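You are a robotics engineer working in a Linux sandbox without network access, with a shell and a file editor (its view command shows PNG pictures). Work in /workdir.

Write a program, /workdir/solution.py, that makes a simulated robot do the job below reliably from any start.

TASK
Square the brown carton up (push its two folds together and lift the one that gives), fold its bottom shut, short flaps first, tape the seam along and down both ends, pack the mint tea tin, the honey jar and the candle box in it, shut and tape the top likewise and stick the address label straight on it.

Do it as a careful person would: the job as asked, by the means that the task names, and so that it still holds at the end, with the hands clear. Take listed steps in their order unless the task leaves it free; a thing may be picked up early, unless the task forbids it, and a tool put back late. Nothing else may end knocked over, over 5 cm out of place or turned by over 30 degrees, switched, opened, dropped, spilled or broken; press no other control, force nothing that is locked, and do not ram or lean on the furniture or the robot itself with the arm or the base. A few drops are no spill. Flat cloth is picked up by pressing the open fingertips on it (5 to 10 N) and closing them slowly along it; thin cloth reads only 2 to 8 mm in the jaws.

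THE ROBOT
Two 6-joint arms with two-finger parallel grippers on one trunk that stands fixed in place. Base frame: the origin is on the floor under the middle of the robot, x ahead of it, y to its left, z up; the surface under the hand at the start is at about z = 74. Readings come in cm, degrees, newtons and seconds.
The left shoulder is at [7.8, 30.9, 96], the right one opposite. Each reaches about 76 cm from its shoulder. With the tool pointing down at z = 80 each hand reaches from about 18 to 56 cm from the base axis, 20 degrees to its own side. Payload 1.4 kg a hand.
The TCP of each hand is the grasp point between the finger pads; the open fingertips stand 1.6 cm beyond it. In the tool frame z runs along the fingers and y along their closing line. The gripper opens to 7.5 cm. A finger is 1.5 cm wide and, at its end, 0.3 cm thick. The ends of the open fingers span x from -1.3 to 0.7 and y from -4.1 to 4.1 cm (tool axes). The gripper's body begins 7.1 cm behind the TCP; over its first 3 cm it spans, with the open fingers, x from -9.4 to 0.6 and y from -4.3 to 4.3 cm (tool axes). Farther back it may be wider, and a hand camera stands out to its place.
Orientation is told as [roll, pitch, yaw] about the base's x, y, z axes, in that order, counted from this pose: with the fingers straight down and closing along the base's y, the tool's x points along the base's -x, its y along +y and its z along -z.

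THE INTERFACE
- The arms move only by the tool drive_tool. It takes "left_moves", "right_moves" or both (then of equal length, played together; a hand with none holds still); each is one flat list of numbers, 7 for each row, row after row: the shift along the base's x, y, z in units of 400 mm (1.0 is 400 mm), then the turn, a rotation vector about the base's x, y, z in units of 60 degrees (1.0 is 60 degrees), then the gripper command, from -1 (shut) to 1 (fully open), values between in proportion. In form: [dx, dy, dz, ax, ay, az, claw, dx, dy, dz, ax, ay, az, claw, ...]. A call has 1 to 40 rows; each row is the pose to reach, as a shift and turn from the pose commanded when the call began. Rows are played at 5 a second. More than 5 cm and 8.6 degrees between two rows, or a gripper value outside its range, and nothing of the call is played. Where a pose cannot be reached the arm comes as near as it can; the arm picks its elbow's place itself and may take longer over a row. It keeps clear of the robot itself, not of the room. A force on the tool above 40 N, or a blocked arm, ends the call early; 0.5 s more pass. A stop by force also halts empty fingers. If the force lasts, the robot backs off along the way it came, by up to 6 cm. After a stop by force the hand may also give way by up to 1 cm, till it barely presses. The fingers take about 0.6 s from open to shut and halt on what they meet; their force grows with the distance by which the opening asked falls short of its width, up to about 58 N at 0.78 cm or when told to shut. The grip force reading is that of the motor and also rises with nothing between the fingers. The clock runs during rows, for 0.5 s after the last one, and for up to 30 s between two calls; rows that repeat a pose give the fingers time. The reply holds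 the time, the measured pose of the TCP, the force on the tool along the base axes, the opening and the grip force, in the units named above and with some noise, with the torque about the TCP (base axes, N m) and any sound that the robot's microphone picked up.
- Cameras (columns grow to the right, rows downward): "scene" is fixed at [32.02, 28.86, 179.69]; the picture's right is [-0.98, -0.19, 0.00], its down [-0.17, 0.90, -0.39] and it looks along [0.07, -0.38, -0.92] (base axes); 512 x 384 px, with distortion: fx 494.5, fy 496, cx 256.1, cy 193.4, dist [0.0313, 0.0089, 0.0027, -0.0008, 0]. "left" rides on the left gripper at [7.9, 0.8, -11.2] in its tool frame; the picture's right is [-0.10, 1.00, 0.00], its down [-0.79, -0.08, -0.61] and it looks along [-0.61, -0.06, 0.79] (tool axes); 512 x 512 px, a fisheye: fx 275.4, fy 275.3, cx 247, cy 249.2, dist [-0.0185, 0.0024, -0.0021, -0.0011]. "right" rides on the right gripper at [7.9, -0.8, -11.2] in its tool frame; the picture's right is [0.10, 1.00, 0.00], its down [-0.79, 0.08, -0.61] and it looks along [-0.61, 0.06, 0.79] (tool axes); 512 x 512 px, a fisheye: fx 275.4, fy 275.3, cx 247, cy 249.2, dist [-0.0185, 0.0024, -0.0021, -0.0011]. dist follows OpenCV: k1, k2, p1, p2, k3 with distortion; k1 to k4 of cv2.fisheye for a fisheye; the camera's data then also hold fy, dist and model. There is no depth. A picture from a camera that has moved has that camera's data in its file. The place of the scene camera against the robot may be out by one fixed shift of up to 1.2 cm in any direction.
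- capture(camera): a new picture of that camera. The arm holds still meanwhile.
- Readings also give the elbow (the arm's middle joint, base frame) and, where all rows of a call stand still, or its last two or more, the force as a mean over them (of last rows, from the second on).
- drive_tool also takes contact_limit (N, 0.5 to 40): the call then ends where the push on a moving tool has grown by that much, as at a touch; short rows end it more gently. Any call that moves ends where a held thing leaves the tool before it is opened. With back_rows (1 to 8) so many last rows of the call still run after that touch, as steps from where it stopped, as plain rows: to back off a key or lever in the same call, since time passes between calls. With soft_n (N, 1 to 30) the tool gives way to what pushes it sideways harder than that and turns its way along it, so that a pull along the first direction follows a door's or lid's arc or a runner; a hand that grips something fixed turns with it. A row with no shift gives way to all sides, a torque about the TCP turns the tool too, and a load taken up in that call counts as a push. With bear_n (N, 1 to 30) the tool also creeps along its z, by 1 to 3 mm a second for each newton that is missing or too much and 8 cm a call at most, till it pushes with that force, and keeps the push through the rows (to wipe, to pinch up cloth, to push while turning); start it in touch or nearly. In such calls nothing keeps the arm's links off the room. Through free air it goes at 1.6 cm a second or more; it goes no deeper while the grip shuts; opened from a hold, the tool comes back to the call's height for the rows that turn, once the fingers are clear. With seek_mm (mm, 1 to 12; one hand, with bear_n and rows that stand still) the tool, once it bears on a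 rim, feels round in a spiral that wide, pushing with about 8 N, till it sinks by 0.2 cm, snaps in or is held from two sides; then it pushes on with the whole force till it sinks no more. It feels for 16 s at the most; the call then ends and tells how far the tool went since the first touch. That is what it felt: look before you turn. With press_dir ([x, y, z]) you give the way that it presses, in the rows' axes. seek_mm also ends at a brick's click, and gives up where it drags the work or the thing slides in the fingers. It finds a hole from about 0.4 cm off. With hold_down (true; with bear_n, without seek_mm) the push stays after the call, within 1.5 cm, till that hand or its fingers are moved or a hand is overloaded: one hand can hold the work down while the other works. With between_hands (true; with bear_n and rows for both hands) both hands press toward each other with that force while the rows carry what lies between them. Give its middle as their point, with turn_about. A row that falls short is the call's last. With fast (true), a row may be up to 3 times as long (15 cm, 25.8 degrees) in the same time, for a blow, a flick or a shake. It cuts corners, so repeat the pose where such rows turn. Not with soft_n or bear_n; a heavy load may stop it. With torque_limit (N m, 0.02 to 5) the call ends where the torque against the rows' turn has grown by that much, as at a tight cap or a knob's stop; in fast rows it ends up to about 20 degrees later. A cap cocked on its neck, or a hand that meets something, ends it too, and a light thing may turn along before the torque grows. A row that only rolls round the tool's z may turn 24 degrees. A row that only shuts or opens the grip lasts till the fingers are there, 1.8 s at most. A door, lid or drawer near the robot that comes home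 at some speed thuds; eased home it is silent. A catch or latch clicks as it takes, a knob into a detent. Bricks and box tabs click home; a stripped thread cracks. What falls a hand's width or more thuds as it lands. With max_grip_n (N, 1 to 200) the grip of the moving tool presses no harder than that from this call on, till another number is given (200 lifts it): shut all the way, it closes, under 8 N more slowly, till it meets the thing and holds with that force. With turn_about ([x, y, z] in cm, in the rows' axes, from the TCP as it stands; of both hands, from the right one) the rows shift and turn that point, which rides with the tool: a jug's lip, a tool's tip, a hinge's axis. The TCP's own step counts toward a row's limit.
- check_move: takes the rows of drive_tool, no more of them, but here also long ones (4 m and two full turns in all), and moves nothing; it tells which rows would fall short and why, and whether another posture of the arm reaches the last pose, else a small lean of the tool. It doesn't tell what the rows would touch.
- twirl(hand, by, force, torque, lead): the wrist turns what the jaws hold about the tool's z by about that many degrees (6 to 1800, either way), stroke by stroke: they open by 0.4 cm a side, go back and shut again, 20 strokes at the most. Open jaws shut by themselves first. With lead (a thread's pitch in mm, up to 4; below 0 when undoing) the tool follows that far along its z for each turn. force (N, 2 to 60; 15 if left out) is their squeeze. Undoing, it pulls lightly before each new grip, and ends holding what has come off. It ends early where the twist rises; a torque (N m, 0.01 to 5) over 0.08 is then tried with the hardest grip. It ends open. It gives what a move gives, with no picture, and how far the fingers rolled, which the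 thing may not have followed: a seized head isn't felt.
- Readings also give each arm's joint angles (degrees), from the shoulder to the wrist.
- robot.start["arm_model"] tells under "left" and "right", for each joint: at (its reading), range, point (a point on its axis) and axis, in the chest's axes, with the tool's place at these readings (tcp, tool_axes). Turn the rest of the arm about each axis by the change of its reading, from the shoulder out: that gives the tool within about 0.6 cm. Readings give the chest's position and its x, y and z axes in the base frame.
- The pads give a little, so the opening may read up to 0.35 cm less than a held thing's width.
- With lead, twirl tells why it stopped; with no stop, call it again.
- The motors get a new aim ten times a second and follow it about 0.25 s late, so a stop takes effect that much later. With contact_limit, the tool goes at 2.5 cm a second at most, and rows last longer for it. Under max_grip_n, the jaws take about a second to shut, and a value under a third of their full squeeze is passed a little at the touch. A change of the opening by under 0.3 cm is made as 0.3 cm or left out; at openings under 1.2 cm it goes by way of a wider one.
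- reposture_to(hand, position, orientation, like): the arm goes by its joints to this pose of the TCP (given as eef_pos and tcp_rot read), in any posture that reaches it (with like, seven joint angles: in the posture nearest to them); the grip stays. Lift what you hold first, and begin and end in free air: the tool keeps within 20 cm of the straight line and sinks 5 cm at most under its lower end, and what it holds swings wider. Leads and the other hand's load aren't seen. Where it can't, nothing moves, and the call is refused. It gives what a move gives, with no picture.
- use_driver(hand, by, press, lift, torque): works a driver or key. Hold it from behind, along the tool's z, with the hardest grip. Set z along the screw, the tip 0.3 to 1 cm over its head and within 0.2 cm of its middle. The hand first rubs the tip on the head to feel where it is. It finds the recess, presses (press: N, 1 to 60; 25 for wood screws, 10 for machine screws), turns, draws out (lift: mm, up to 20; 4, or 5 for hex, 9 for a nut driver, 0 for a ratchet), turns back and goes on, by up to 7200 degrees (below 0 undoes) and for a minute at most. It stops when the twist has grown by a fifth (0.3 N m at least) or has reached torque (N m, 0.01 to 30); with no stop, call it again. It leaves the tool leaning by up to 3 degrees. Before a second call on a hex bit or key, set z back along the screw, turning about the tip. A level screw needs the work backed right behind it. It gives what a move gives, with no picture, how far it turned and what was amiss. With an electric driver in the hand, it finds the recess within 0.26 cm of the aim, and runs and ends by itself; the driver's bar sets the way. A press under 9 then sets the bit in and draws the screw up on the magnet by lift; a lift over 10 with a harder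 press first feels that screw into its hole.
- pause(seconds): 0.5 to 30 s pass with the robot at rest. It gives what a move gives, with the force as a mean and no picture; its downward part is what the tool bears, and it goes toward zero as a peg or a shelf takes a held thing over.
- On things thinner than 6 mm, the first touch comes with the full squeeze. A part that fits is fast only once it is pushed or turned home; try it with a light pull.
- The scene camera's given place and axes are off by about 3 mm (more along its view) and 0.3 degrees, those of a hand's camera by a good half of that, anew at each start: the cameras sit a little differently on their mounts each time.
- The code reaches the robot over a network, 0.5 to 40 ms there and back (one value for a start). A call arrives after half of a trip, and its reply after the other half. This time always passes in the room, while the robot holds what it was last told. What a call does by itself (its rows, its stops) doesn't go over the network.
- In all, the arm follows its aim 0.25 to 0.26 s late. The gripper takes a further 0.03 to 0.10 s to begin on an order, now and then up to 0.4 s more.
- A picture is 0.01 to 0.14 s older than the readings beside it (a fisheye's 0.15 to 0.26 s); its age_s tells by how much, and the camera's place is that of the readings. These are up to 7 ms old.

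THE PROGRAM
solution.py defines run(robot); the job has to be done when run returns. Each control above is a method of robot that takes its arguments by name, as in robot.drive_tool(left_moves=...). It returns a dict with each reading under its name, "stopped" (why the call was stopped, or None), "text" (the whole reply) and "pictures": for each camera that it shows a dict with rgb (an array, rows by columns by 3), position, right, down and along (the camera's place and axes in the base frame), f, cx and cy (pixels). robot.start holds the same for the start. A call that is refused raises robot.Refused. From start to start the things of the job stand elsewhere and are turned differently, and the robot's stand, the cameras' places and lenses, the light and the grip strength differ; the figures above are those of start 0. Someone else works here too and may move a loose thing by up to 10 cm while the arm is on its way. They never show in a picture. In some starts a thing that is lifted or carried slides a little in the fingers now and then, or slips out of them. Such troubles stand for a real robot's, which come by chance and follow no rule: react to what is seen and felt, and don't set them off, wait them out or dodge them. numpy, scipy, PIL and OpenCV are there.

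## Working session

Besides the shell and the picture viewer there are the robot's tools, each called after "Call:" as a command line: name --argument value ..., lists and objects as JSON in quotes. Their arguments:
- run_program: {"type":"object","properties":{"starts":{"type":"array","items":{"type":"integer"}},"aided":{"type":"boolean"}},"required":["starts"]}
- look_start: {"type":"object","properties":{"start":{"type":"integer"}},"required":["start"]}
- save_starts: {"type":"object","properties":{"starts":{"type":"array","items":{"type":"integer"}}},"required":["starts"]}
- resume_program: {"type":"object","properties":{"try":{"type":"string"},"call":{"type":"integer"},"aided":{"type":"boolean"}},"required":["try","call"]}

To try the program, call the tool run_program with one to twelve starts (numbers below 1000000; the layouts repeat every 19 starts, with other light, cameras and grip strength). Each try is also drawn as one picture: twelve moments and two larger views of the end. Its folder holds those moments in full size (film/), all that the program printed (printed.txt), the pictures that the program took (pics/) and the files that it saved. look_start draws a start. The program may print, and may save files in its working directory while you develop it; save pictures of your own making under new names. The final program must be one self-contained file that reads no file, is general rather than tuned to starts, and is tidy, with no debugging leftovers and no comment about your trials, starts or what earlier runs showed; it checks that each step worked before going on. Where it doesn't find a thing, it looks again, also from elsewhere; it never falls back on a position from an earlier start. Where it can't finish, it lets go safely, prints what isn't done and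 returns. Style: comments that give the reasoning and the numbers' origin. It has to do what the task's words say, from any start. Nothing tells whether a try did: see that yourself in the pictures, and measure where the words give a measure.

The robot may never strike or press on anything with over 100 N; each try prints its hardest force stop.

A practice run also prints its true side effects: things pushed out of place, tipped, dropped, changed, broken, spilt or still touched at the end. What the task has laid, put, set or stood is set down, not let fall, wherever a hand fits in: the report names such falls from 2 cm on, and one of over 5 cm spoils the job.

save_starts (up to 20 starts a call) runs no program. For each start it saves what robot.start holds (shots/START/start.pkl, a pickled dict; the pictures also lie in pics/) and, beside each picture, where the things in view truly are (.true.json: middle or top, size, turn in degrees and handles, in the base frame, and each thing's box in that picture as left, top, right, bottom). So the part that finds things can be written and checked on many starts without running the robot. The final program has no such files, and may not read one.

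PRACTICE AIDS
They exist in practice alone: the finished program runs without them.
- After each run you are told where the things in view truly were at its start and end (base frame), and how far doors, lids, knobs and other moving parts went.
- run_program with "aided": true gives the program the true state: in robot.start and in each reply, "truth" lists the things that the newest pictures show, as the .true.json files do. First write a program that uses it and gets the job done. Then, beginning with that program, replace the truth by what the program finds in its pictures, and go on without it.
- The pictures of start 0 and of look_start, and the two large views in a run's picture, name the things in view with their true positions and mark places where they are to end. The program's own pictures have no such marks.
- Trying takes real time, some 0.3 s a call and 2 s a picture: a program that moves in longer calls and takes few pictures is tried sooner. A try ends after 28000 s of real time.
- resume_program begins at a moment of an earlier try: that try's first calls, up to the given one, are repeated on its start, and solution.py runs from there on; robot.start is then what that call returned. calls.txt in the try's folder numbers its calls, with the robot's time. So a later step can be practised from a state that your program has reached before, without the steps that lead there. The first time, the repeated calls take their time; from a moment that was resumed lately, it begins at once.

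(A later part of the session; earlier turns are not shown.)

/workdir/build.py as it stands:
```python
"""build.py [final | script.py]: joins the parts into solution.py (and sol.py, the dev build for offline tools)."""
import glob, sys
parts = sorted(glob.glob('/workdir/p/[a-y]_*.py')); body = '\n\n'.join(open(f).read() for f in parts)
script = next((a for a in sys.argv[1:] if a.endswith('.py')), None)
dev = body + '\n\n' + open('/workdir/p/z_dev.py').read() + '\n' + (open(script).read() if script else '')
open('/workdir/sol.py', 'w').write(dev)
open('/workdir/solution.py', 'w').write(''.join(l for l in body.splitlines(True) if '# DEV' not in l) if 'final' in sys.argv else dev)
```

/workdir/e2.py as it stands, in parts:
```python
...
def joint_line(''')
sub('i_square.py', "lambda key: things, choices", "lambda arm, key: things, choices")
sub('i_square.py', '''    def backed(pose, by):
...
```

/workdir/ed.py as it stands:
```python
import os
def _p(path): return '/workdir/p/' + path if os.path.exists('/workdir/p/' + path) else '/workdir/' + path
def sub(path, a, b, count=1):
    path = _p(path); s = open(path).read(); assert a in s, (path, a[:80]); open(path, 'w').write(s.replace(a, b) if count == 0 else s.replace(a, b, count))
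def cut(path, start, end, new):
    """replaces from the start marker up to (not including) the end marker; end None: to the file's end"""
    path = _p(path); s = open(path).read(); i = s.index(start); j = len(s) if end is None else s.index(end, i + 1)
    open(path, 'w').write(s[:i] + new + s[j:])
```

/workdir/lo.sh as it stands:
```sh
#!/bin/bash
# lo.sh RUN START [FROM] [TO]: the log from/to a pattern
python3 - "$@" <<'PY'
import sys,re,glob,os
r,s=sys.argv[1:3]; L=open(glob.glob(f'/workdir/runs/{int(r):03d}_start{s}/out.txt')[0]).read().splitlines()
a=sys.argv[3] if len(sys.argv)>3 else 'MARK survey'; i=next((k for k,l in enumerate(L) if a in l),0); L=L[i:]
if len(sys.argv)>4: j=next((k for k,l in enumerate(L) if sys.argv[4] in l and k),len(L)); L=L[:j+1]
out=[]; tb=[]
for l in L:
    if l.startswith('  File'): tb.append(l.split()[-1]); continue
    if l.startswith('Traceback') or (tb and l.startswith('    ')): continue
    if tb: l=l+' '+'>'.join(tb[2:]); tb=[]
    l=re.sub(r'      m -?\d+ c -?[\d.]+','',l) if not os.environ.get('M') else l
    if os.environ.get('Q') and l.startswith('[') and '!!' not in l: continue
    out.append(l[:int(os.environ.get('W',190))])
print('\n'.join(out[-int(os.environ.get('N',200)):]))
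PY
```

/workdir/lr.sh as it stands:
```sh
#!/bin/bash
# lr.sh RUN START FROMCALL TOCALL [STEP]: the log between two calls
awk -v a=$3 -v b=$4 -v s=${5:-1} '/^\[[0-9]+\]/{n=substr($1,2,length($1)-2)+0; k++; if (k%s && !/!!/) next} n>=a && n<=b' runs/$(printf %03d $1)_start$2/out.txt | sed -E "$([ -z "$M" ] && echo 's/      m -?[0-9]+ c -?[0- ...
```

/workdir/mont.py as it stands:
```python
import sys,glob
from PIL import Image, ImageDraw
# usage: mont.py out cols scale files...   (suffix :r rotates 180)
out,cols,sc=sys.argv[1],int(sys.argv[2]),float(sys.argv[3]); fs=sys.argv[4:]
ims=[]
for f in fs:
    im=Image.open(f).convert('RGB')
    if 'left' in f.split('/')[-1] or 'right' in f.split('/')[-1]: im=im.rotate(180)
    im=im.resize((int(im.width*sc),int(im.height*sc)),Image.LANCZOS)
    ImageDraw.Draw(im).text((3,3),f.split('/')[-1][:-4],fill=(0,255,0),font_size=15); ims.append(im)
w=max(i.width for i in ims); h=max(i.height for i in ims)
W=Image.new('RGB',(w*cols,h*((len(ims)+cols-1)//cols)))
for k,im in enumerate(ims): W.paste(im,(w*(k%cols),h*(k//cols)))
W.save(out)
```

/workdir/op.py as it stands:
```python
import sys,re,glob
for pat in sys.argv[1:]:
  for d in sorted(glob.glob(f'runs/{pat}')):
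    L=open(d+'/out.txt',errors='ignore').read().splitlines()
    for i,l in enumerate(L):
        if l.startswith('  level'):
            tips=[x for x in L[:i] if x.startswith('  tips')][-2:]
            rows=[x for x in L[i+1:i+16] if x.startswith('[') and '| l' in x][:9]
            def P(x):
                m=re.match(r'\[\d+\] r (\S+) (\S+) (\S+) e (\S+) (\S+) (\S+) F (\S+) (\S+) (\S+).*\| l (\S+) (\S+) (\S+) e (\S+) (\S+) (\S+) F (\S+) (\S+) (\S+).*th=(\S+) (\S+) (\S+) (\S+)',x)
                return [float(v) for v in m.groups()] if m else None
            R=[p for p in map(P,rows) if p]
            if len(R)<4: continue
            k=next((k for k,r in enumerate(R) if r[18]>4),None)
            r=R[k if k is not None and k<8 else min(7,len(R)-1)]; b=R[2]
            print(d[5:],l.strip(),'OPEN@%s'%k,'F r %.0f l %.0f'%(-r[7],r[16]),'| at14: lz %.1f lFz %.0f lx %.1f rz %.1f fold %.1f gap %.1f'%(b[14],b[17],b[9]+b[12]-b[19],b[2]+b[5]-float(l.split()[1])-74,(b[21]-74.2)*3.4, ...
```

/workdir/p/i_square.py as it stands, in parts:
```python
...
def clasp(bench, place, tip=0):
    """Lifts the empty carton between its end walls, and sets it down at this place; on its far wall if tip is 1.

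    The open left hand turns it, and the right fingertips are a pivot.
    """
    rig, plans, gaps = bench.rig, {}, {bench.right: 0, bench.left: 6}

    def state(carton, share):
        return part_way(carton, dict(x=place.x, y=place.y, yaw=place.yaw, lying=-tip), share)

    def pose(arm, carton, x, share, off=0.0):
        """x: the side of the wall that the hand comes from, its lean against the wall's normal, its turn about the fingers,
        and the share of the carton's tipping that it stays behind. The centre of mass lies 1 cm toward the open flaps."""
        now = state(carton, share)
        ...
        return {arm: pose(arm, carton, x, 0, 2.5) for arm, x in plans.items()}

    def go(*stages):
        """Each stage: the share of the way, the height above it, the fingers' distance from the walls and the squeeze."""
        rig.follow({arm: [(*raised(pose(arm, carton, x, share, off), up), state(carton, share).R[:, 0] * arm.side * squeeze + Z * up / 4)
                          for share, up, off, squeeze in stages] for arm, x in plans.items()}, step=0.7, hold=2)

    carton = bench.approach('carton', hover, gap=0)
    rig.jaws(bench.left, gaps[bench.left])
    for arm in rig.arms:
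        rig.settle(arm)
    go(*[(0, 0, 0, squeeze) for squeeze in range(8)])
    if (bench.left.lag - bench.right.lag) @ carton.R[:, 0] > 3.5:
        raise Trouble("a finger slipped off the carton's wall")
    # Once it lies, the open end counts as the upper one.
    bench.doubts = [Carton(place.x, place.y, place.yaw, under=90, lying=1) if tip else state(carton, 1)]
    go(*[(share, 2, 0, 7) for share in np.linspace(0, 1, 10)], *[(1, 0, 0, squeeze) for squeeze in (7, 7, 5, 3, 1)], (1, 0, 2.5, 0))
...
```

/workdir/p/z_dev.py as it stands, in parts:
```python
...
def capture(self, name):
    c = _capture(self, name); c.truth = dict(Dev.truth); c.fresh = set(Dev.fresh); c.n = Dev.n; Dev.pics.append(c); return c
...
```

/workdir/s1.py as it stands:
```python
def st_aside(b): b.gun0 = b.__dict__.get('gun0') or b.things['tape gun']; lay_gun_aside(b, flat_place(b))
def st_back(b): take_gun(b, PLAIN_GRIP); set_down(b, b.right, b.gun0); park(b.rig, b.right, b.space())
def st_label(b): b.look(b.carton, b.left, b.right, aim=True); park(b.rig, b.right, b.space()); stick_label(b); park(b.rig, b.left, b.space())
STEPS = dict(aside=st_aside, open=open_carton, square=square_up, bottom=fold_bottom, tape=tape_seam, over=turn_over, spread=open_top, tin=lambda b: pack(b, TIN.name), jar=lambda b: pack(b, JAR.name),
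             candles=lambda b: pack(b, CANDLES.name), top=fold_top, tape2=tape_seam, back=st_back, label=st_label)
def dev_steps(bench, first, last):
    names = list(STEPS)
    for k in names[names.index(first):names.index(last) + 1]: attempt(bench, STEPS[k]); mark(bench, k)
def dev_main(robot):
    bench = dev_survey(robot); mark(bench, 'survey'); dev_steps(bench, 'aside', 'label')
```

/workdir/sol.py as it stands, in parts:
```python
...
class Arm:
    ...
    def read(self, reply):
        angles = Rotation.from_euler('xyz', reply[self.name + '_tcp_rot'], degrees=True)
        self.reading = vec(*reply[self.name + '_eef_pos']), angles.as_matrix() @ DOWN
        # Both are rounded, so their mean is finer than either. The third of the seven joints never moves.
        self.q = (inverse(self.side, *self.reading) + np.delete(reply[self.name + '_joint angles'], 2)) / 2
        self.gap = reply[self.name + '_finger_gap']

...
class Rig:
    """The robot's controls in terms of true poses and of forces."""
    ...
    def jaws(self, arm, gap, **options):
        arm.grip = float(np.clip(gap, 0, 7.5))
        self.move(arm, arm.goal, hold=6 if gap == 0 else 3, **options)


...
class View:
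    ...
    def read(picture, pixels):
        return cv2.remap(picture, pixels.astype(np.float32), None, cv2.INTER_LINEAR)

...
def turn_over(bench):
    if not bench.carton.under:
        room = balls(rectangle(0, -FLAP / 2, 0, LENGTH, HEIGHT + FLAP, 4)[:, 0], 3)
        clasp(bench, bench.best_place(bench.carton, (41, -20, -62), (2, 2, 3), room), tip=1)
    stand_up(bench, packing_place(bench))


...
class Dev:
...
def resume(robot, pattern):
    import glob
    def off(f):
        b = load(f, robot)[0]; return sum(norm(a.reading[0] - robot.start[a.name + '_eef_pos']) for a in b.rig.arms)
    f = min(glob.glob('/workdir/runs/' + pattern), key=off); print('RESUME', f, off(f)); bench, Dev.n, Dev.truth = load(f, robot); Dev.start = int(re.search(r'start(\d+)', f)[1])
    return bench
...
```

```bash
cd /workdir && cat > e1.py <<'E'
from ed import *
sub('i_square.py',"{bench.right: 0, bench.left: 6}","{bench.left: 0, bench.right: 6}")
sub('i_square.py',"rig.jaws(bench.left, gaps[bench.left])","rig.jaws(bench.right, gaps[bench.right])")
sub('i_square.py',"The open left hand turns it, and the right fingertips are a pivot.","The open right hand turns it, and the left fingertips are a pivot.")
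E
python3 e1.py && python3 build.py s1.py && (OMP_NUM_THREADS=1 python3 t2.py 8 18 over -v | grep -a clasp | cut -c1-220 > a.txt & OMP_NUM_THREADS=1 python3 t2.py 2 9 over -v | grep -a clasp | cut -c1-220 > b.txt; wait); cat a.txt b.txt
```

```text
      m 13 c 3.1      m 28 c 2.1      m 20 c 5.0      m 13 c 2.0      m 28 c 2.1  hand clasp the carton left [  -7.7   30.4 -113.2    0.7] 1
      m 6 c 1.9      m 13 c 1.9      m 42 c 1.9      m 4 c 4.8      m 9 c 4.8  hand clasp the carton right [ 87.2  74.8 -96.2   0. ] 5
      m 23 c 2.4      m 16 c 2.8      m 37 c 2.4      m 20 c 2.2      m 12 c 3.0  hand clasp the carton left [48.5 21.2 47.9  0. ] 0
      m 8 c 1.9      m 11 c 1.9      m 45 c 1.9      m 7 c 4.8      m 8 c 4.8  hand clasp the carton right [  81.    74.5 -142.     0. ] 4
      m 45 c 2.1      m 41 c 2.1      m 44 c 2.1      m 38 c 2.0      m 36 c 2.4  hand clasp the carton left [ -1.6  30.2 -62.4   1. ] 1
      m 7 c 1.9      m 11 c 1.9      m 47 c 1.9      m 6 c 4.8      m 7 c 4.4  hand clasp the carton right [ 83.   74.6 -91.3   0. ] 5
      m 38 c 2.1      m 36 c 2.1      m 40 c 2.1      m 32 c 2.0      m 33 c 2.0  hand clasp the carton left [ -7.8  31.5 -65.6   0.6] 1
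      m 8 c 1.9      m 15 c 1.9      m 46 c 1.9      m 8 c 4.8      m 11 c 1.2  hand clasp the carton right [  84.7   75.  -139.1    0. ] 9
```

```bash
cd /workdir && cat > x1.py <<'E'
exec(open('/workdir/s1.py').read())
def dev_main(robot):
    bench = resume(robot, '102_start[28]/state_*.pkl')
    if Dev.start == 8: dev_steps(bench, 'open', 'open')
    else: dev_steps(bench, 'over', 'label')
E
python3 build.py x1.py
```

```text
(no output)
```

Call:
resume_program --try "102_start8" --call 155 --aided true

```text
start 8: the program ran to its end; ended at 233 s after 49 calls; force stops 0; side effects: none; picture: runs/103_start8/film.png
truly, at the start (base frame, cm): mint tea tin middle [26.8, 19.5, 78.0], turned -85.0 degrees; brown carton inside top [30.8, -17.6, 81.8], turned -119.0 degrees; honey jar middle [27.4, 12.1, 77.8], turned -85.0 degrees; candle box middle [28.1, 4.8, 77.1], turned 5.0 degrees; address label middle [43.6, 6.5, 81.5], turned -94.0 degrees; gift tray middle [27.4, 12.1, 74.7], turned -85.0 degrees; brown carton left bottom flap middle [29.0, -12.6, 74.8], turned to 0.0 degrees (shut 90.0, open 0.0); brown carton front bottom flap middle [26.9, -15.5, 74.2], turned to 0.0 degrees (shut 90.0, open 0.0); brown carton left wall middle [36.2, -16.6, 74.8], turned to 2.0 degrees (shut 90.0, open 0.0); label feeder middle [46.2, 6.4, 77.7], turned -94.0 degrees; brown carton back bottom flap middle [19.6, -28.5, 75.1], turned to 0.0 degrees (shut 90.0, open 0.0); brown carton left top flap middle [43.4, -20.7, 74.8], turned to 0.0 degrees (shut 90.0, open 0.0); brown carton back wall middle [27.1, -32.8, 75.1], turned to 178.0 degrees (shut 90.0, open 0.0); brown carton front top flap middle [42.0, -23.9, 74.2], turned to 0.0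 degrees (shut 90.0, open 0.0); brown carton back top flap middle [34.6, -37.0, 75.1], turned to 0.0 degrees (shut 90.0, open 0.0); leaflet middle [65.5, -7.0, 87.3], turned -90.0 degrees
truly, at the end (base frame, cm): brown carton middle [38.2, -17.8, 74.2], turned -90.0 degrees; mint tea tin middle [26.8, 19.5, 78.0], turned -85.0 degrees; brown carton inside top [34.0, -17.8, 81.8], turned -90.0 degrees; honey jar middle [27.4, 12.1, 77.8], turned -85.0 degrees; candle box middle [28.1, 4.8, 77.1], turned 5.0 degrees; address label middle [43.6, 6.5, 81.5], turned -94.0 degrees; brown carton back wall middle [38.2, -27.1, 86.3], turned to 128.3 degrees (shut 90.0, open 0.0); brown carton back bottom flap middle [29.6, -27.1, 86.3], turned to -0.0 degrees (shut 90.0, open 0.0); brown carton left wall middle [38.2, -11.3, 80.4], turned to 51.7 degrees (shut 90.0, open 0.0); brown carton left top flap middle [46.5, -11.4, 80.3], turned to 0.9 degrees (shut 90.0, open 0.0); brown carton back top flap middle [46.9, -27.1, 86.3], turned to 0.0 degrees (shut 90.0, open 0.0); brown carton left bottom flap middle [30.0, -11.3, 80.4], turned to -0.0 degrees (shut 90.0, open 0.0); brown carton right wall middle [38.2, -33.6, 80.1], turned to 51.7 degrees (shut 90.0, open 0.0); brown carton right bottom flap middle [30.0, -33.6, 80.1], turned to -0.0 degrees (shut 90.0, open 0.0); label feeder middle [46.2, 6.4, 77.7], turned -94.0 degrees; brown carton right top flap middle [46.5, -33.6, 80.1], turned to -0.0 degrees (shut 90.0, open 0.0)
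truly, parts that move: brown carton left bottom flap turns from 90 (shut) to 0 (open) degrees: 0 at the start, 0 to 0 on the way, -0 at the end; brown carton front bottom flap turns from 90 (shut) to 0 (open) degrees: 0 at the start, 0 to 0 on the way, 0 at the end; brown carton left wall turns from 90 (shut) to 0 (open) degrees: 2 at the start, 2 to 102.7 on the way, 51.7 at the end; brown carton back bottom flap turns from 90 (shut) to 0 (open) degrees: 0 at the start, 0 to 0 on the way, -0 at the end; brown carton left top flap turns from 90 (shut) to 0 (open) degrees: 0 at the start, 0 to 0.9 on the way, 0.9 at the end; brown carton back wall turns from 90 (shut) to 0 (open) degrees: 178 at the start, 77.3 to 178 on the way, 128.3 at the end; brown carton front top flap turns from 90 (shut) to 0 (open) degrees: 0 at the start, 0 to 0 on the way, 0 at the end; brown carton back top flap turns from 90 (shut) to 0 (open) degrees: 0 at the start, 0 to 0 on the way, 0 at the end
wall 91 cpu 3
```

```bash
cd /workdir && head -3 runs/103_start8/out.txt; python3 op.py '103_*'; F=1 W=200 ./lr.sh 103 8 153 200 1 | head -30
```

```text
RESUME /workdir/runs/102_start8/state_aside.pkl 0.054494897427846224
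  place carton 38.7 -29.4 -91.0 cost 0.8
  tips right cost 58 [[-0.4, 0.14, -0.9], [-0.08, 0.11, -0.99]]
103_start8 level 0.2 OPEN@4 F r 17 l 16 | at14: lz 0.3 lFz 2 lx 0.7 rz 2.1 fold 2.7 gap 36.2 (-0.4, 0.14, -0.9) (0.28, -0.35, -0.89)
[157] l 27.7 46.7 104.1 e 0.4 0.2 0.3 F 3 1 2 | th=2
[159] r 20.9 -43.6 80.5 e -0.2 -0.0 0.1 F 2 -3 -2 | th=2
[161] l 40.5 -8.7 80.1 e -0.6 -0.2 -0.2 F -4 5 1 | th=2
  LOOK carton 30.9 -26.1 -119.6 skew 4 moved 0.1 -0.0 -0.4 score 0.53 err 0.1 0.1 0.1 -0.6
[166] r 21.0 -43.6 74.5 e -0.2 0.1 0.0 F -1 -0 2 | l 40.7 -8.8 74.1 e -0.6 -0.1 0.2 F -1 3 7 | th=2 34.4 -19.7 74.2 y-119 t0
[168] r 21.0 -43.6 74.0 e 0.0 -0.1 0.2 F 1 -1 8 | th=2 34.4 -19.7 74.2 y-119 t0
  level 0.2
[170] r 21.5 -42.7 74.7 e 0.3 0.0 -0.2 F -0 -7 -3 | l 40.2 -9.7 74.1 e -0.9 -0.5 0.2 F -2 12 5 | th=2 34.6 -19.6 74.2 y-119 t0
  slack 0.5
[172] r 38.3 -48.5 74.7 e -0.4 1.0 -0.1 F -4 -2 1 | l 39.0 -10.5 74.1 e -0.1 -0.1 0.1 F 0 6 6 | th=2 38.0 -21.4 74.5 y-91 t2
  slack 1.1
[174] r 38.3 -48.3 76.1 e -0.2 1.2 0.2 F -1 -12 -0 | l 39.0 -10.5 74.1 e -0.2 -0.4 0.3 F 3 11 2 | th=2 38.1 -21.4 75.0 y-91 t4
[176] r 38.3 -48.3 76.1 e -0.1 1.3 0.4 F -0 -14 -1 | l 39.0 -10.5 74.1 e -0.2 -0.5 0.3 F 2 14 3 | th=2 38.1 -21.4 75.0 y-91 t5
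[178] r 38.3 -48.3 76.1 e -0.1 1.6 0.4 F 0 -17 -0 | l 39.0 -10.5 74.1 e -0.3 -0.6 0.3 F 3 16 4 | th=14 38.1 -21.4 74.2 y-91 t0
[180] r 38.3 -48.3 76.1 e -0.1 1.7 0.5 F 1 -19 -0 | l 39.0 -10.5 74.1 e -0.3 -0.6 0.4 F 4 18 4 | th=14 38.1 -21.4 74.2 y-91 t0
[182] r 38.3 -48.3 76.1 e -0.1 1.8 0.6 F -1 -19 -0 | l 39.0 -10.5 74.1 e -0.4 -0.7 0.4 F 4 20 3 | th=14 38.1 -21.4 74.2 y-91 t0
[184] r 38.3 -48.3 76.1 e -0.1 1.8 0.6 F -2 -22 1 | l 39.0 -10.5 74.1 e -0.4 -0.8 0.5 F 1 23 4 | th=14 38.1 -21.4 74.2 y-91 t0
[186] r 38.4 -44.1 83.3 e -0.1 0.6 0.3 F -1 -4 -1 | l 39.0 -10.5 74.1 e -0.1 -0.2 0.2 F 3 3 0 | th=44 38.1 -21.5 74.2 y-91 t0
  slack 0.8
[188] r 38.6 -30.1 87.5 e -0.2 -0.1 0.1 F 5 -4 1 | l 39.0 -10.5 74.1 e -0.0 -0.1 0.2 F 5 0 -1 | th=103 38.0 -21.6 74.4 y-91 t1
  slack 0.0
[191] r 38.5 -40.4 86.0 e 0.1 0.0 0.0 F -5 3 0 | l 39.0 -10.5 74.1 e 0.0 -0.1 0.1 F -3 4 1 | th=62 38.2 -21.6 74.2 y-91 t0
[193] l 39.0 -9.0 75.6 e -0.0 -0.1 -0.2 F 4 -4 -3 | r 38.4 -45.8 83.1 e -0.2 0.1 0.0 F 0 1 2 | th=51 38.1 -21.9 74.2 y-90 t0
[195] l 27.7 46.7 104.1 e -0.0 0.1 0.1 F 0 -1 -2 | th=51 38.1 -21.9 74.2 y-90 t0
[197] r 38.4 -41.3 83.1 e 0.1 -0.1 -0.1 F -5 2 0 | th=52 38.2 -17.8 74.2 y-90 t0
[199] l 41.5 -6.5 97.8 e -0.3 -0.0 -0.3 F -7 3 -1 | th=52 38.2 -17.8 74.2 y-90 t0
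```

Call:
resume_program --try "102_start2" --call 750 --aided true

```text
start 2: the program ran to its end; ended at 795 s after 46 calls; force stops 0; side effects: none; picture: runs/104_start2/film.png
truly, at the start (base frame, cm): brown carton middle [33.2, -12.8, 74.2], turned -94.0 degrees; mint tea tin middle [28.1, 5.7, 78.0], turned 95.0 degrees; brown carton inside top [29.0, -12.5, 81.8], turned -94.0 degrees; honey jar middle [27.5, 13.1, 77.8], turned 95.0 degrees; candle box middle [26.8, 20.5, 77.1], turned -175.0 degrees; address label middle [42.4, 10.8, 81.5], turned -73.0 degrees; brown carton left wall middle [33.5, -9.3, 74.8], turned to 2.0 degrees (shut 90.0, open 0.0); gift tray middle [27.5, 13.1, 74.7], turned 95.0 degrees; brown carton left bottom flap middle [25.3, -8.7, 74.8], turned to 0.0 degrees (shut 90.0, open 0.0); brown carton front bottom flap middle [24.6, -12.2, 74.2], turned to 0.0 degrees (shut 90.0, open 0.0); label feeder middle [44.9, 11.6, 77.7], turned -73.0 degrees; brown carton left top flap middle [41.7, -9.9, 74.8], turned to 0.0 degrees (shut 90.0, open 0.0); brown carton front top flap middle [41.8, -13.4, 74.2], turned to 0.0 degrees (shut 90.0, open 0.0); brown carton back wall middle [32.1, -27.8, 75.1], turned to 178.0 degrees (shut 90.0, open 0.0); brown carton back bottom flap middle [23.5, -27.1, 75.1], turned to 0.0 degrees (shut 90.0, open 0.0); brown carton back top flap middle [40.7, -28.4, 75.1], turned to 0.0 degrees (shut 90.0, open 0.0)
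truly, at the end (base frame, cm): brown carton middle [34.8, -11.9, 86.4], turned -87.0 degrees; mint tea tin middle [28.1, 5.7, 78.0], turned 95.0 degrees; brown carton inside top [42.5, -11.5, 90.6], turned -87.0 degrees; honey jar middle [27.5, 13.1, 77.8], turned 95.0 degrees; candle box middle [26.8, 20.5, 77.1], turned -175.0 degrees; address label middle [42.4, 10.8, 81.5], turned -73.0 degrees; red tape gun middle [31.7, -60.7, 76.9], turned 32.0 degrees; brown carton right wall middle [43.0, -22.9, 86.4], turned to 87.9 degrees (shut 90.0, open 0.0); brown carton right bottom flap middle [43.0, -19.1, 90.4], turned to 95.5 degrees (shut 90.0, open 0.0); brown carton front bottom flap middle [38.6, -11.7, 91.2], turned to 90.4 degrees (shut 90.0, open 0.0); brown carton right top flap middle [43.0, -22.8, 78.1], turned to 1.0 degrees (shut 90.0, open 0.0); brown carton back bottom flap middle [46.3, -11.8, 91.2], turned to 90.2 degrees (shut 90.0, open 0.0); brown carton front top flap middle [34.8, -11.9, 77.8], turned to 1.3 degrees (shut 90.0, open 0.0); brown carton back wall middle [50.1, -11.6, 86.4], turned to 92.1 degrees (shut 90.0, open 0.0); gift tray middle [27.5, 13.1, 74.7], turned 95.0 degrees; brown carton left bottom flap middle [42.0, -4.4, 90.5], turned to 95.0 degrees (shut 90.0, open 0.0)
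truly, parts that move: brown carton left wall turns from 90 (shut) to 0 (open) degrees: 2 at the start, 2 to 135 on the way, 87.9 at the end; brown carton left bottom flap turns from 90 (shut) to 0 (open) degrees: 0 at the start, 0 to 157.9 on the way, 95 at the end; brown carton front bottom flap turns from 90 (shut) to 0 (open) degrees: 0 at the start, -55.7 to 90.7 on the way, 90.4 at the end; brown carton left top flap turns from 90 (shut) to 0 (open) degrees: 0 at the start, -2.8 to 3.2 on the way, 1.4 at the end; brown carton front top flap turns from 90 (shut) to 0 (open) degrees: 0 at the start, -2.4 to 3.4 on the way, 1.3 at the end; brown carton back wall turns from 90 (shut) to 0 (open) degrees: 178 at the start, 45 to 178 on the way, 92.1 at the end; brown carton back bottom flap turns from 90 (shut) to 0 (open) degrees: 0 at the start, -50.8 to 90.2 on the way, 90.2 at the end; brown carton back top flap turns from 90 (shut) to 0 (open) degrees: 0 at the start, -0.8 to 15.9 on the way, 4.9 at the end
EXC
wall 60 cpu 9
```

```bash
cd /workdir && M=1 W=220 ./lo.sh 104 2 RESUME | head -40
```

```text
RESUME /workdir/runs/102_start2/state_tape.pkl 0.048284271247460146
  place carton 41.1 -20.0 -62.2 cost 0.0
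      m 31 c 2.2      m 41 c 2.0      m 44 c 2.1      m 28 c 2.2      m 38 c 2.0  hand clasp the carton left [56.6 28.4 60.4  0.3] 1
      m 9 c 2.1      m 14 c 2.1      m 45 c 2.1      m 7 c 5.0      m 10 c 4.5  hand clasp the carton right [ 85.5  75.  -53.7   0. ] 3
[752] r 27.9 -44.7 103.3 e -0.1 0.1 -0.1 F 1 -1 -1 | lb=96 rb=96 th=88 36.0 -25.4 86.4 y-53 t90
[754] l 33.6 -9.6 85.4 e -0.1 -0.1 -0.0 F -2 3 2 | lb=96 rb=96 Bt=5 th=88 36.0 -25.4 86.4 y-53 t90
[756] r 50.6 -32.2 85.4 e -0.1 -0.1 -0.2 F 1 -0 2 | rb=96 lb=96 Bt=5 th=88 36.0 -25.4 86.4 y-53 t90
  LOOK carton 42.2 -20.9 -52.5 skew 88 moved 0.1 -0.0 0.7 score 0.47 err 0.1 0.2 0.0 0.5
[761] r 50.5 -32.2 85.4 e -0.1 -0.1 -0.3 F -0 -2 2 | rb=96 lb=96 th=88 36.0 -25.4 86.4 y-53 t90
[763] l 33.6 -9.6 85.4 e 0.0 -0.3 0.3 F -0 2 3 | rb=96 lb=96 th=88 36.0 -25.4 86.4 y-53 t90
[765] l 33.6 -9.6 85.4 e 0.2 -0.3 0.4 F -1 -0 1 | rb=96 lb=96 th=88 36.0 -25.4 86.4 y-53 t90
[767] l 33.6 -9.6 85.4 e 0.2 -0.1 0.3 F -0 -1 1 | rb=96 lb=96 th=88 36.0 -25.4 86.4 y-53 t90
[769] r 50.5 -32.2 85.4 e -0.1 0.1 -0.2 F 0 -1 0 | rb=96 lb=96 th=88 36.0 -25.4 86.4 y-53 t90
[771] r 50.5 -32.2 85.4 e -0.0 0.0 0.0 F 0 -1 1 | rb=96 lb=96 th=88 36.0 -25.4 86.4 y-53 t90
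[773] l 35.1 -11.7 85.4 e 0.0 0.5 -0.1 F -6 10 3 | r 49.2 -30.1 85.4 e 0.1 0.1 0.3 F 6 -6 -3 | rb=96 lb=96 th=88 35.8 -24.9 86.4 y-53 t90
[775] l 33.9 -8.5 81.8 e -0.6 0.6 -0.6 F 2 -3 -3 | r 46.6 -32.4 81.8 e 3.5 3.3 7.9 F -4 2 21 | rb=96 lb=95 rt=-2 th=88 37.5 -20.2 88.2 y-72 t98
[777] l 33.7 -8.0 81.8 e -0.6 0.5 -0.7 F 2 -3 -3 | r 46.8 -32.9 81.8 e 1.7 3.6 7.9 F -3 1 21 | rb=96 lb=95 rt=-2 th=88 36.7 -19.8 86.4 y-75 t92
[779] l 41.3 -4.0 96.6 e 0.0 -0.1 -0.2 F -5 2 -1 | rb=96 lb=95 rt=-2 th=88 36.7 -19.8 86.4 y-75 t92
[782] r 38.1 -31.7 98.7 e -0.0 -0.1 -0.0 F 3 -2 2 | lb=95 rb=96 th=88 34.8 -11.9 86.4 y-87 t90
  LOOK carton 42.2 -11.7 -87.2 skew 88 moved 1.0 8.3 -25.1 score 0.41 (0.41) err -0.0 0.1 0.0 -0.2
  !! RETRY the carton has not been tipped over ['turn_over', 'clasp']
[786] l 27.8 45.8 103.8 e -0.0 -0.0 -0.1 F 3 1 2 | rb=96 lb=95 th=88 34.8 -11.9 86.4 y-87 t90
[788] r 27.9 -44.7 103.3 e -0.1 0.1 0.1 F -1 1 -3 | rb=96 lb=95 th=88 34.8 -11.9 86.4 y-87 t90
  place carton 41.1 -20.1 -61.9 cost 0.0
      m 44 c 2.1      m 42 c 2.3      m 50 c 2.5      m 41 c 2.6      m 39 c 2.0  hand clasp the carton left [28.4 29.7 67.5  0.5] 1
      m 12 c 4.6      m -31 c 2.0      m 35 c 5.4      m 20 c 5.3      m -32 c 2.2  hand clasp the carton right [ 72.3  51.9 -99.1   0. ] 1999
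  !! RETRY no hand can clasp the carton ['turn_over', 'clasp', 'approach', 'hover', 'best_hand']
[790] l 27.8 45.8 103.8 e -0.1 0.0 -0.1 F 4 1 3 | rb=96 lb=95 th=88 34.8 -11.9 86.4 y-87 t90
[792] r 27.9 -44.7 103.3 e -0.1 0.1 0.1 F 0 1 -2 | rb=96 lb=95 th=88 34.8 -11.9 86.4 y-87 t90
  place carton 41.0 -20.1 -61.9 cost 0.0
      m 47 c 2.1      m 44 c 2.2      m 51 c 2.4      m 44 c 2.5      m 42 c 2.0  hand clasp the carton left [30.5 31.4 70.1  0.5] 1
      m 13 c 4.6      m -31 c 2.0      m 35 c 5.3      m 21 c 5.3      m -32 c 2.2  hand clasp the carton right [ 71.5  52.9 -13.7   0.1] 1999
  !! RETRY no hand can clasp the carton ['turn_over', 'clasp', 'approach', 'hover', 'best_hand']
[794] l 27.8 45.8 103.8 e -0.1 0.0 -0.1 F 3 1 3 | rb=96 lb=95 th=88 34.8 -11.9 86.4 y-87 t90
[796] r 27.9 -44.7 103.3 e -0.1 0.1 0.1 F -0 1 -3 | rb=96 lb=95 th=88 34.8 -11.9 86.4 y-87 t90
  place carton 41.0 -19.9 -61.9 cost 0.0
      m 42 c 2.2      m 26 c 2.7      m 45 c 4.0      m 40 c 2.2      m 27 c 2.0  hand clasp the carton left [44.5 34.8 99.2  0.5] 1
      m 12 c 4.5      m -31 c 2.0      m 36 c 5.3      m 19 c 5.2      m -32 c 2.2  hand clasp the carton right [ 72.3  52.3 -21.3   0. ] 1999
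  !! RETRY no hand can clasp the carton ['turn_over', 'clasp', 'approach', 'hover', 'best_hand']
<run_path>.Trouble: no hand can clasp the carton dev_steps>attempt>attempt>turn_over>clasp>approach>hover>best_hand
```

View /workdir/runs/104_start2/film.png

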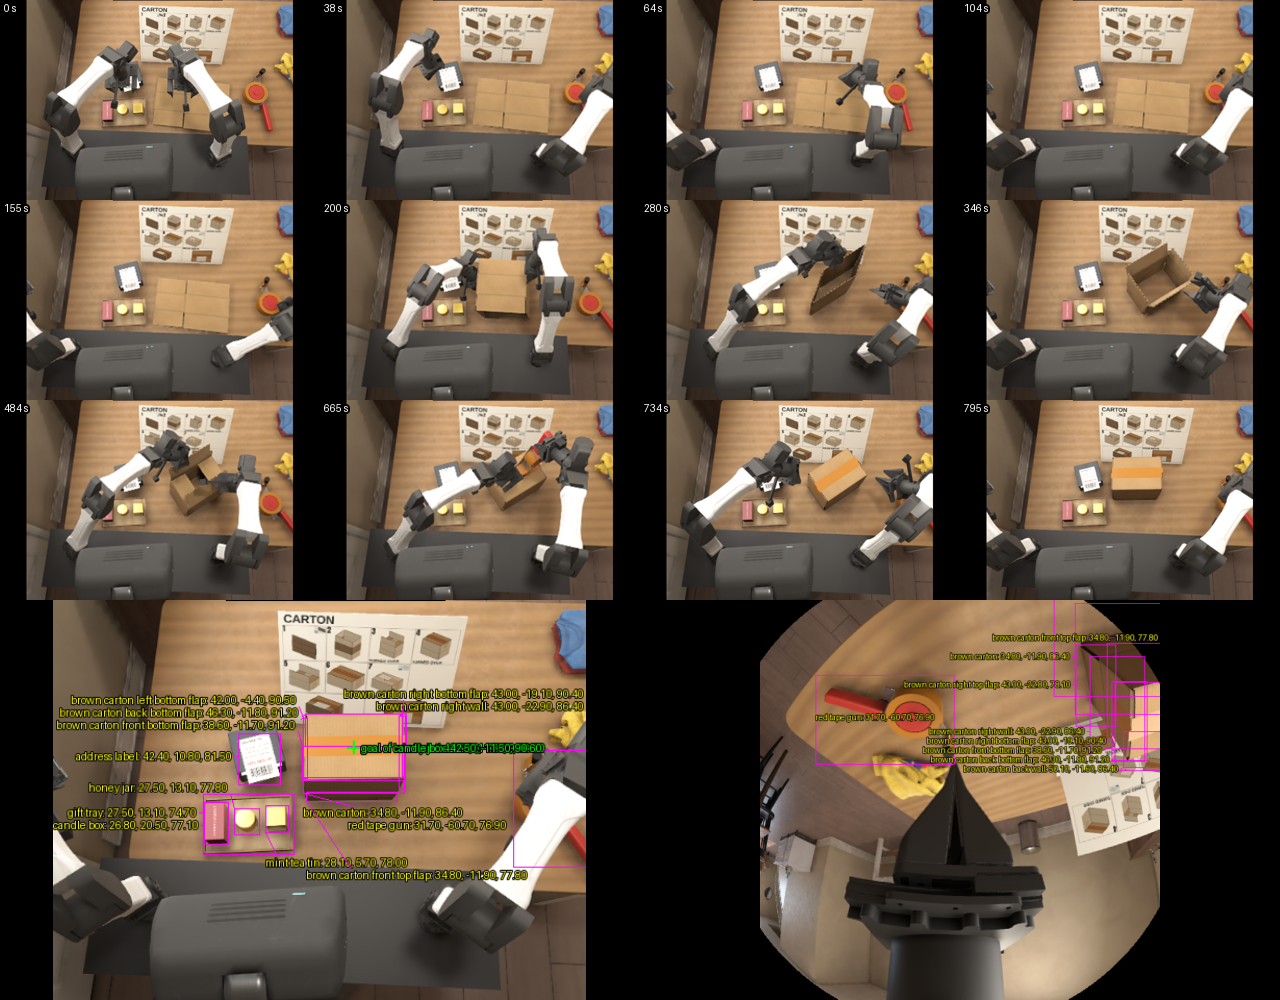

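```bash
cd /workdir && cat >> p/z_dev.py <<'E'
_play = Rig.play
def trace(rows=3, every=0, cams=('scene',)):
    """plays in short calls, with pictures"""
    def play(self, all_rows, **o):
        n = len(next(iter(all_rows.values())))
        if not rows or len(all_rows) < Dev.trace_arms: return _play(self, all_rows, **o)
        for k, i in enumerate(range(0, n, rows)):
            _play(self, {a: own[i:i + rows] for a, own in all_rows.items()}, **o)
            if every and k % every == 0:
                for c in cams: self.capture(c)
    Rig.play = play
Dev.trace_arms = 2
E
cat > x1.py <<'E'
exec(open('/workdir/s1.py').read())
def dev_main(robot):
    bench = resume(robot, '102_start2/state_tape.pkl')
    trace(2, 3, ('right',))
    turn_over(bench)
E
python3 build.py x1.py
```

```text
(no output)
```

Call:
resume_program --try "102_start2" --call 750 --aided true

```text
start 2: the program ran to its end; ended at 835 s after 122 calls; force stops 0; side effects: none; picture: runs/105_start2/film.png
truly, at the start (base frame, cm): brown carton middle [33.2, -12.8, 74.2], turned -94.0 degrees; mint tea tin middle [28.1, 5.7, 78.0], turned 95.0 degrees; brown carton inside top [29.0, -12.5, 81.8], turned -94.0 degrees; honey jar middle [27.5, 13.1, 77.8], turned 95.0 degrees; candle box middle [26.8, 20.5, 77.1], turned -175.0 degrees; address label middle [42.4, 10.8, 81.5], turned -73.0 degrees; brown carton left wall middle [33.5, -9.3, 74.8], turned to 2.0 degrees (shut 90.0, open 0.0); gift tray middle [27.5, 13.1, 74.7], turned 95.0 degrees; brown carton left bottom flap middle [25.3, -8.7, 74.8], turned to 0.0 degrees (shut 90.0, open 0.0); brown carton front bottom flap middle [24.6, -12.2, 74.2], turned to 0.0 degrees (shut 90.0, open 0.0);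 label feeder middle [44.9, 11.6, 77.7], turned -73.0 degrees; brown carton left top flap middle [41.7, -9.9, 74.8], turned to 0.0 degrees (shut 90.0, open 0.0); brown carton front top flap middle [41.8, -13.4, 74.2], turned to 0.0 degrees (shut 90.0, open 0.0); brown carton back wall middle [32.1, -27.8, 75.1], turned to 178.0 degrees (shut 90.0, open 0.0); brown carton back bottom flap middle [23.5, -27.1, 75.1], turned to 0.0 degrees (shut 90.0, open 0.0); brown carton back top flap middle [40.7, -28.4, 75.1], turned to 0.0 degrees (shut 90.0, open 0.0)
truly, at the end (base frame, cm): brown carton middle [42.3, -9.6, 79.0], turned -56.0 degrees; mint tea tin middle [28.1, 5.7, 78.0], turned 95.0 degrees; brown carton inside top [36.0, -13.9, 74.8], turned -56.0 degrees; honey jar middle [27.5, 13.1, 77.8], turned 95.0 degrees; candle box middle [26.8, 20.5, 77.1], turned -175.0 degrees; address label middle [42.4, 10.8, 81.5], turned -73.0 degrees; brown carton back top flap middle [30.2, -18.5, 87.6], turned to 4.9 degrees (shut 90.0, open 0.0); brown carton left top flap middle [29.8, -4.8, 87.2], turned to -1.2 degrees (shut 90.0, open 0.0); label feeder middle [44.9, 11.6, 77.7], turned -73.0 degrees; brown carton front top flap middle [42.6, -9.4, 87.6], turned to -5.4 degrees (shut 90.0, open 0.0); brown carton right top flap middle [42.4, -23.3, 87.2], turned to 1.4 degrees (shut 90.0, open 0.0); brown carton left wall middle [29.8, -4.9, 79.0], turned to 87.9 degrees (shut 90.0, open 0.0); brown carton back wall middle [29.9, -18.7, 79.0], turned to 92.1 degrees (shut 90.0, open 0.0); gift tray middle [27.5, 13.1, 74.7], turned 95.0 degrees; brown carton left bottom flap middle [32.1, -8.0, 74.8], turned to 92.9 degrees (shut 90.0, open 0.0); brown carton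 right wall middle [42.4, -23.4, 79.0], turned to 87.9 degrees (shut 90.0, open 0.0)
truly, parts that move: brown carton left wall turns from 90 (shut) to 0 (open) degrees: 2 at the start, 2 to 88 on the way, 87.9 at the end; brown carton left bottom flap turns from 90 (shut) to 0 (open) degrees: 0 at the start, 0 to 95.8 on the way, 92.9 at the end; brown carton front bottom flap turns from 90 (shut) to 0 (open) degrees: 0 at the start, 0 to 90.4 on the way, 90.4 at the end; brown carton left top flap turns from 90 (shut) to 0 (open) degrees: 0 at the start, -1.2 to 0 on the way, -1.2 at the end; brown carton front top flap turns from 90 (shut) to 0 (open) degrees: 0 at the start, -32.4 to 2.2 on the way, -5.4 at the end; brown carton back wall turns from 90 (shut) to 0 (open) degrees: 178 at the start, 92 to 178 on the way, 92.1 at the end; brown carton back bottom flap turns from 90 (shut) to 0 (open) degrees: 0 at the start, 0 to 90.1 on the way, 90.1 at the end; brown carton back top flap turns from 90 (shut) to 0 (open) degrees: 0 at the start, 0 to 4.9 on the way, 4.9 at the end
wall 151 cpu 9
```

```bash
cd /workdir && W=220 ./lo.sh 105 2 "LOOK" | sed 's/[rl]b=9. //g' | head -50; ls runs/105_start2/pics
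```

```text
  LOOK carton 42.4 -21.1 -52.5 skew 88 moved 0.3 -0.2 0.6 score 0.46 err 0.4 -0.0 0.0 0.5
[761] r 50.5 -32.2 85.4 e -0.0 -0.2 -0.1 F -0 -0 2 | th=88 36.0 -25.4 86.4 y-53 t90
[763] r 50.5 -32.2 85.4 e -0.1 0.0 -0.1 F 0 -2 2 | th=88 36.0 -25.4 86.4 y-53 t90
[765] l 34.3 -10.5 85.4 e -0.0 -0.1 0.1 F -3 3 2 | r 50.1 -31.4 85.4 e 0.0 0.1 -0.2 F 2 -2 -3 | th=88 36.0 -25.4 86.4 y-53 t90
[768] l 35.0 -11.4 85.4 e -0.1 -0.1 0.1 F -2 5 1 | r 49.7 -30.7 85.4 e 0.1 0.1 -0.0 F 4 -1 -4 | th=88 36.0 -25.4 86.4 y-53 t90
[770] l 35.3 -11.9 85.4 e -0.1 0.1 0.1 F -4 4 3 | r 49.5 -30.3 85.4 e 0.3 -0.3 -0.1 F 4 -3 -4 | th=88 36.0 -25.4 86.4 y-53 t90
[772] l 35.3 -11.9 85.4 e -0.1 0.0 0.1 F -5 7 3 | r 49.5 -30.3 85.4 e 0.3 -0.2 0.0 F 4 -4 -3 | th=88 36.0 -25.4 86.4 y-53 t90
[775] l 35.3 -11.9 85.4 e -0.1 -0.0 0.1 F -6 8 3 | r 49.5 -30.3 85.4 e 0.3 -0.1 0.3 F 3 -4 -1 | th=88 36.0 -25.4 86.4 y-53 t90
[777] l 35.3 -11.9 85.4 e -0.1 -0.0 0.1 F -8 10 4 | r 49.5 -30.3 85.4 e 0.3 -0.1 0.2 F 7 -7 -3 | th=88 36.0 -25.4 86.4 y-53 t90
[779] l 35.3 -11.9 85.4 e -0.1 -0.0 0.1 F -8 10 3 | r 49.5 -30.3 85.4 e 0.3 -0.1 0.2 F 8 -6 -4 | th=88 36.0 -25.4 86.4 y-53 t90
[782] l 35.3 -11.9 86.7 e 0.1 0.1 -0.3 F -5 6 -5 | r 49.5 -30.3 86.7 e 0.3 -0.1 0.1 F 7 -6 -3 | th=88 36.8 -25.2 87.6 y-51 t94
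[785] l 35.3 -11.8 87.8 e 0.0 -0.1 -0.0 F -4 1 -4 | r 49.3 -30.4 87.8 e 0.5 -0.1 1.0 F 4 -4 -1 | th=88 36.7 -25.3 89.5 y-51 t96
[787] l 35.2 -11.7 88.6 e -0.1 -0.0 -0.3 F 1 -2 -4 | r 49.0 -30.4 88.6 e 0.3 -0.1 0.6 F 2 -2 -2 | th=88 36.2 -25.1 88.4 y-54 t98
[789] l 35.1 -11.6 89.1 e 0.6 -0.4 1.6 F -3 2 -2 | r 48.7 -30.5 89.1 e 0.2 -0.2 -0.1 F 3 -6 -4 | th=88 35.6 -25.1 88.3 y-58 t92
[792] l 35.1 -11.5 89.5 e 0.8 -0.5 1.7 F -1 1 -2 | r 48.4 -30.6 89.5 e 0.3 -0.2 -0.1 F 3 -6 -4 | th=88 35.3 -25.2 89.2 y-60 t95
[794] l 35.0 -11.4 89.8 e 1.1 -0.4 1.9 F -1 2 -2 | r 48.1 -30.6 89.8 e 0.3 -0.2 -0.3 F 3 -6 -4 | th=88 34.9 -25.3 89.5 y-60 t97
[796] l 35.0 -11.3 89.8 e 1.1 -0.3 1.8 F -2 2 -1 | r 47.8 -30.7 89.8 e 0.2 -0.2 -0.3 F 3 -6 -4 | th=88 34.6 -25.0 89.8 y-62 t100
[799] l 34.9 -11.2 89.6 e 1.0 -0.2 1.6 F -1 2 -1 | r 47.5 -30.7 89.6 e 0.4 -0.0 0.0 F -1 -4 -2 | th=88 34.7 -24.5 90.6 y-64 t104
[801] l 34.9 -11.0 89.3 e 1.4 -0.1 1.7 F -3 5 3 | r 47.2 -30.7 89.3 e 0.7 0.1 0.5 F -2 -4 1 | th=88 34.9 -24.3 91.5 y-65 t110
[803] l 34.8 -10.9 88.8 e 1.2 -0.3 1.6 F -3 5 3 | r 46.9 -30.8 88.8 e 1.3 0.2 1.0 F -1 -3 0 | th=88 35.4 -24.0 92.1 y-66 t114
[806] l 34.8 -10.8 88.1 e 1.2 -0.1 1.1 F -2 6 3 | r 46.7 -30.8 88.1 e 1.8 0.6 1.4 F -1 -4 3 | th=88 35.9 -23.3 92.4 y-67 t119
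[808] l 34.8 -10.6 87.3 e 1.0 0.1 0.7 F -4 6 3 | r 46.4 -30.8 87.3 e 1.7 0.8 1.6 F -2 -5 2 | th=88 34.3 -23.6 92.0 y-65 t121
[810] l 34.8 -10.5 86.2 e 1.0 0.2 0.4 F -4 6 2 | r 46.2 -30.8 86.2 e 0.0 0.3 -0.2 F -4 -4 -1 | th=88 31.9 -23.4 93.2 y-71 t135
[813] l 34.8 -10.3 85.1 e 1.0 0.3 0.3 F -5 8 2 | r 45.9 -30.8 85.1 e -0.3 0.3 -0.3 F -4 -4 -1 | th=88 32.5 -22.7 93.2 y-72 t142
[815] l 34.8 -10.2 83.8 e 0.9 0.3 0.3 F -5 9 2 | r 45.7 -30.7 83.8 e -0.6 0.3 -0.2 F -6 -5 -2 | th=88 33.1 -22.1 93.1 y-74 t148
[817] l 34.8 -10.2 82.5 e 0.8 0.5 -0.3 F -5 8 2 | r 45.7 -30.7 82.5 e -1.2 0.3 -0.7 F -0 -6 0 | th=88 34.5 -21.2 92.3 y-75 t160
[820] l 34.8 -10.2 81.8 e 0.9 0.4 0.0 F -5 8 3 | r 45.7 -30.7 81.8 e -0.9 0.2 -0.3 F 1 -6 2 | th=88 35.4 -21.0 92.0 y-75 t163
[822] l 34.8 -10.2 81.8 e 0.6 0.3 -0.1 F -4 5 3 | r 45.7 -30.7 81.8 e -0.4 0.1 -0.8 F 1 -3 1 | th=88 37.2 -20.6 90.8 y-74 t172
[824] l 34.5 -9.6 81.8 e 0.1 0.3 -0.5 F 2 -2 -4 | r 46.0 -31.3 81.8 e 0.2 -0.1 -0.3 F -6 2 1 | th=88 38.7 -20.7 89.5 y-75 t180
[827] l 33.9 -8.5 81.8 e -0.2 0.0 -0.4 F 2 -3 -4 | r 46.6 -32.4 81.8 e 0.3 -0.2 -0.3 F -8 1 -0 | th=88 38.7 -20.7 89.5 y-75 t180
[829] l 33.7 -8.0 81.8 e -0.1 -0.0 -0.2 F 2 -3 -3 | r 46.8 -32.9 81.8 e 0.2 -0.1 -0.3 F -6 2 1 | th=88 38.7 -20.7 89.5 y-75 t180
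[831] l 33.7 -8.0 81.8 e -0.1 -0.0 -0.2 F 2 -3 -3 | r 46.8 -32.9 81.8 e 0.2 -0.1 -0.3 F -7 2 1 | th=88 38.7 -20.7 89.5 y-75 t180
[834] l 41.3 -4.0 96.6 e 0.1 0.1 0.1 F -6 2 -1 | th=88 38.7 -20.7 89.5 y-75 t180
[837] r 38.1 -31.7 98.7 e -0.2 -0.0 -0.0 F 4 -2 1 | Bt=5 th=88 38.7 -20.7 89.5 y-75 t180
  LOOK carton 38.6 -20.6 -73.5 skew 93 moved -2.5 -0.6 -11.4 score 0.51 (0.33) err 0.1 0.4 -0.0 1.5
  place carton 36.7 -13.6 -55.2 cost 0.2
[841] l 27.8 45.8 103.8 e -0.1 0.0 -0.1 F 3 1 3 | Bt=5 th=88 38.7 -20.7 89.5 y-75 t180
[843] r 27.9 -44.7 103.3 e -0.1 0.0 -0.1 F -0 2 -3 | Bt=5 th=88 38.7 -20.7 89.5 y-75 t180
  hand take the carton by its flap right [-1.2 13.7 -0.7  3.5 44.6  2.5] 12 11
[845] r 26.5 -25.2 91.3 e -0.0 0.1 0.1 F 1 -1 2 | Bt=5 th=88 38.7 -20.7 89.5 y-75 t180
  LOOK carton 38.8 -20.9 -74.7 skew 93 moved 0.2 -0.3 -1.2 score 0.61 err 0.3 0.1 -0.0 0.3
[849] r 31.6 -23.9 88.3 e -0.3 -0.2 -0.4 F -1 1 2 | Bt=5 th=88 38.7 -20.7 89.5 y-75 t180
[851] r 31.6 -23.9 88.3 e 2.0 0.8 2.7 F -1 2 3 gap 0.3 | ft=-32 Bt=5 th=88 40.6 -20.5 89.5 y-77 t180
[853] r 43.4 -10.1 90.3 e 0.2 0.2 -0.1 F -4 -4 -1 gap 0.3 | ft=-10 Bt=5 th=88 44.1 -8.4 82.4 y-56 t104
[855] r 43.4 -10.1 90.3 e 0.0 0.2 -0.2 F -2 -3 -0 gap 0.3 | ft=-10 Bt=5 th=88 44.0 -8.5 82.4 y-56 t103
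[857] r 43.4 -10.1 90.3 e 0.0 0.2 -0.1 F 0 -1 0 gap 0.3 | ft=-10 Bt=5 th=88 43.9 -8.4 82.4 y-56 t103
[859] r 43.4 -10.1 90.3 e 0.0 0.2 -0.1 F -1 -1 -0 gap 0.3 | ft=-10 Bt=5 th=88 43.9 -8.4 82.4 y-56 t103
[861] r 43.4 -10.1 86.3 e -0.5 -0.2 0.6 F 1 0 5 gap 0.3 | ft=2 Bt=5 th=88 42.5 -9.5 79.0 y-56 t90
[863] r 43.4 -10.1 86.3 e -0.5 -0.2 -0.1 F 1 -1 2 | ft=-5 Bt=5 th=88 42.3 -9.6 79.0 y-56 t90
[865] r 43.2 -10.2 92.3 e -0.2 0.0 0.3 F 0 -0 -2 | ft=-5 Bt=5 th=88 42.3 -9.6 79.0 y-56 t90
801_scene.json
801_scene.png
808_left.json
808_left.png
809_right.json
809_right.png
810_scene.json
810_scene.png
817_right.json
817_right.png
824_right.json
824_right.png
831_right.json
831_right.png
834_right.json
834_right.png
841_right.json
841_right.png
848_right.json
848_right.png
855_right.json
855_right.png
862_right.json
862_right.png
869_right.json
869_right.png
876_right.json
876_right.png
883_right.json
883_right.png
886_left.json
886_left.png
889_right.json
889_right.png
890_scene.json
890_scene.png
897_right.json
897_right.png
898_scene.json
898_scene.png
919_left.json
919_left.png
922_right.json
922_right.png
923_scene.json
923_scene.png
```

```bash
cd /workdir && cd runs/105_start2/pics && python3 /workdir/mont.py /workdir/v/a.png 4 0.65 824_right.png 831_right.png 834_right.png 841_right.png 848_right.png 855_right.png 862_right.png 869_right.png
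```

```text
(no output)
```

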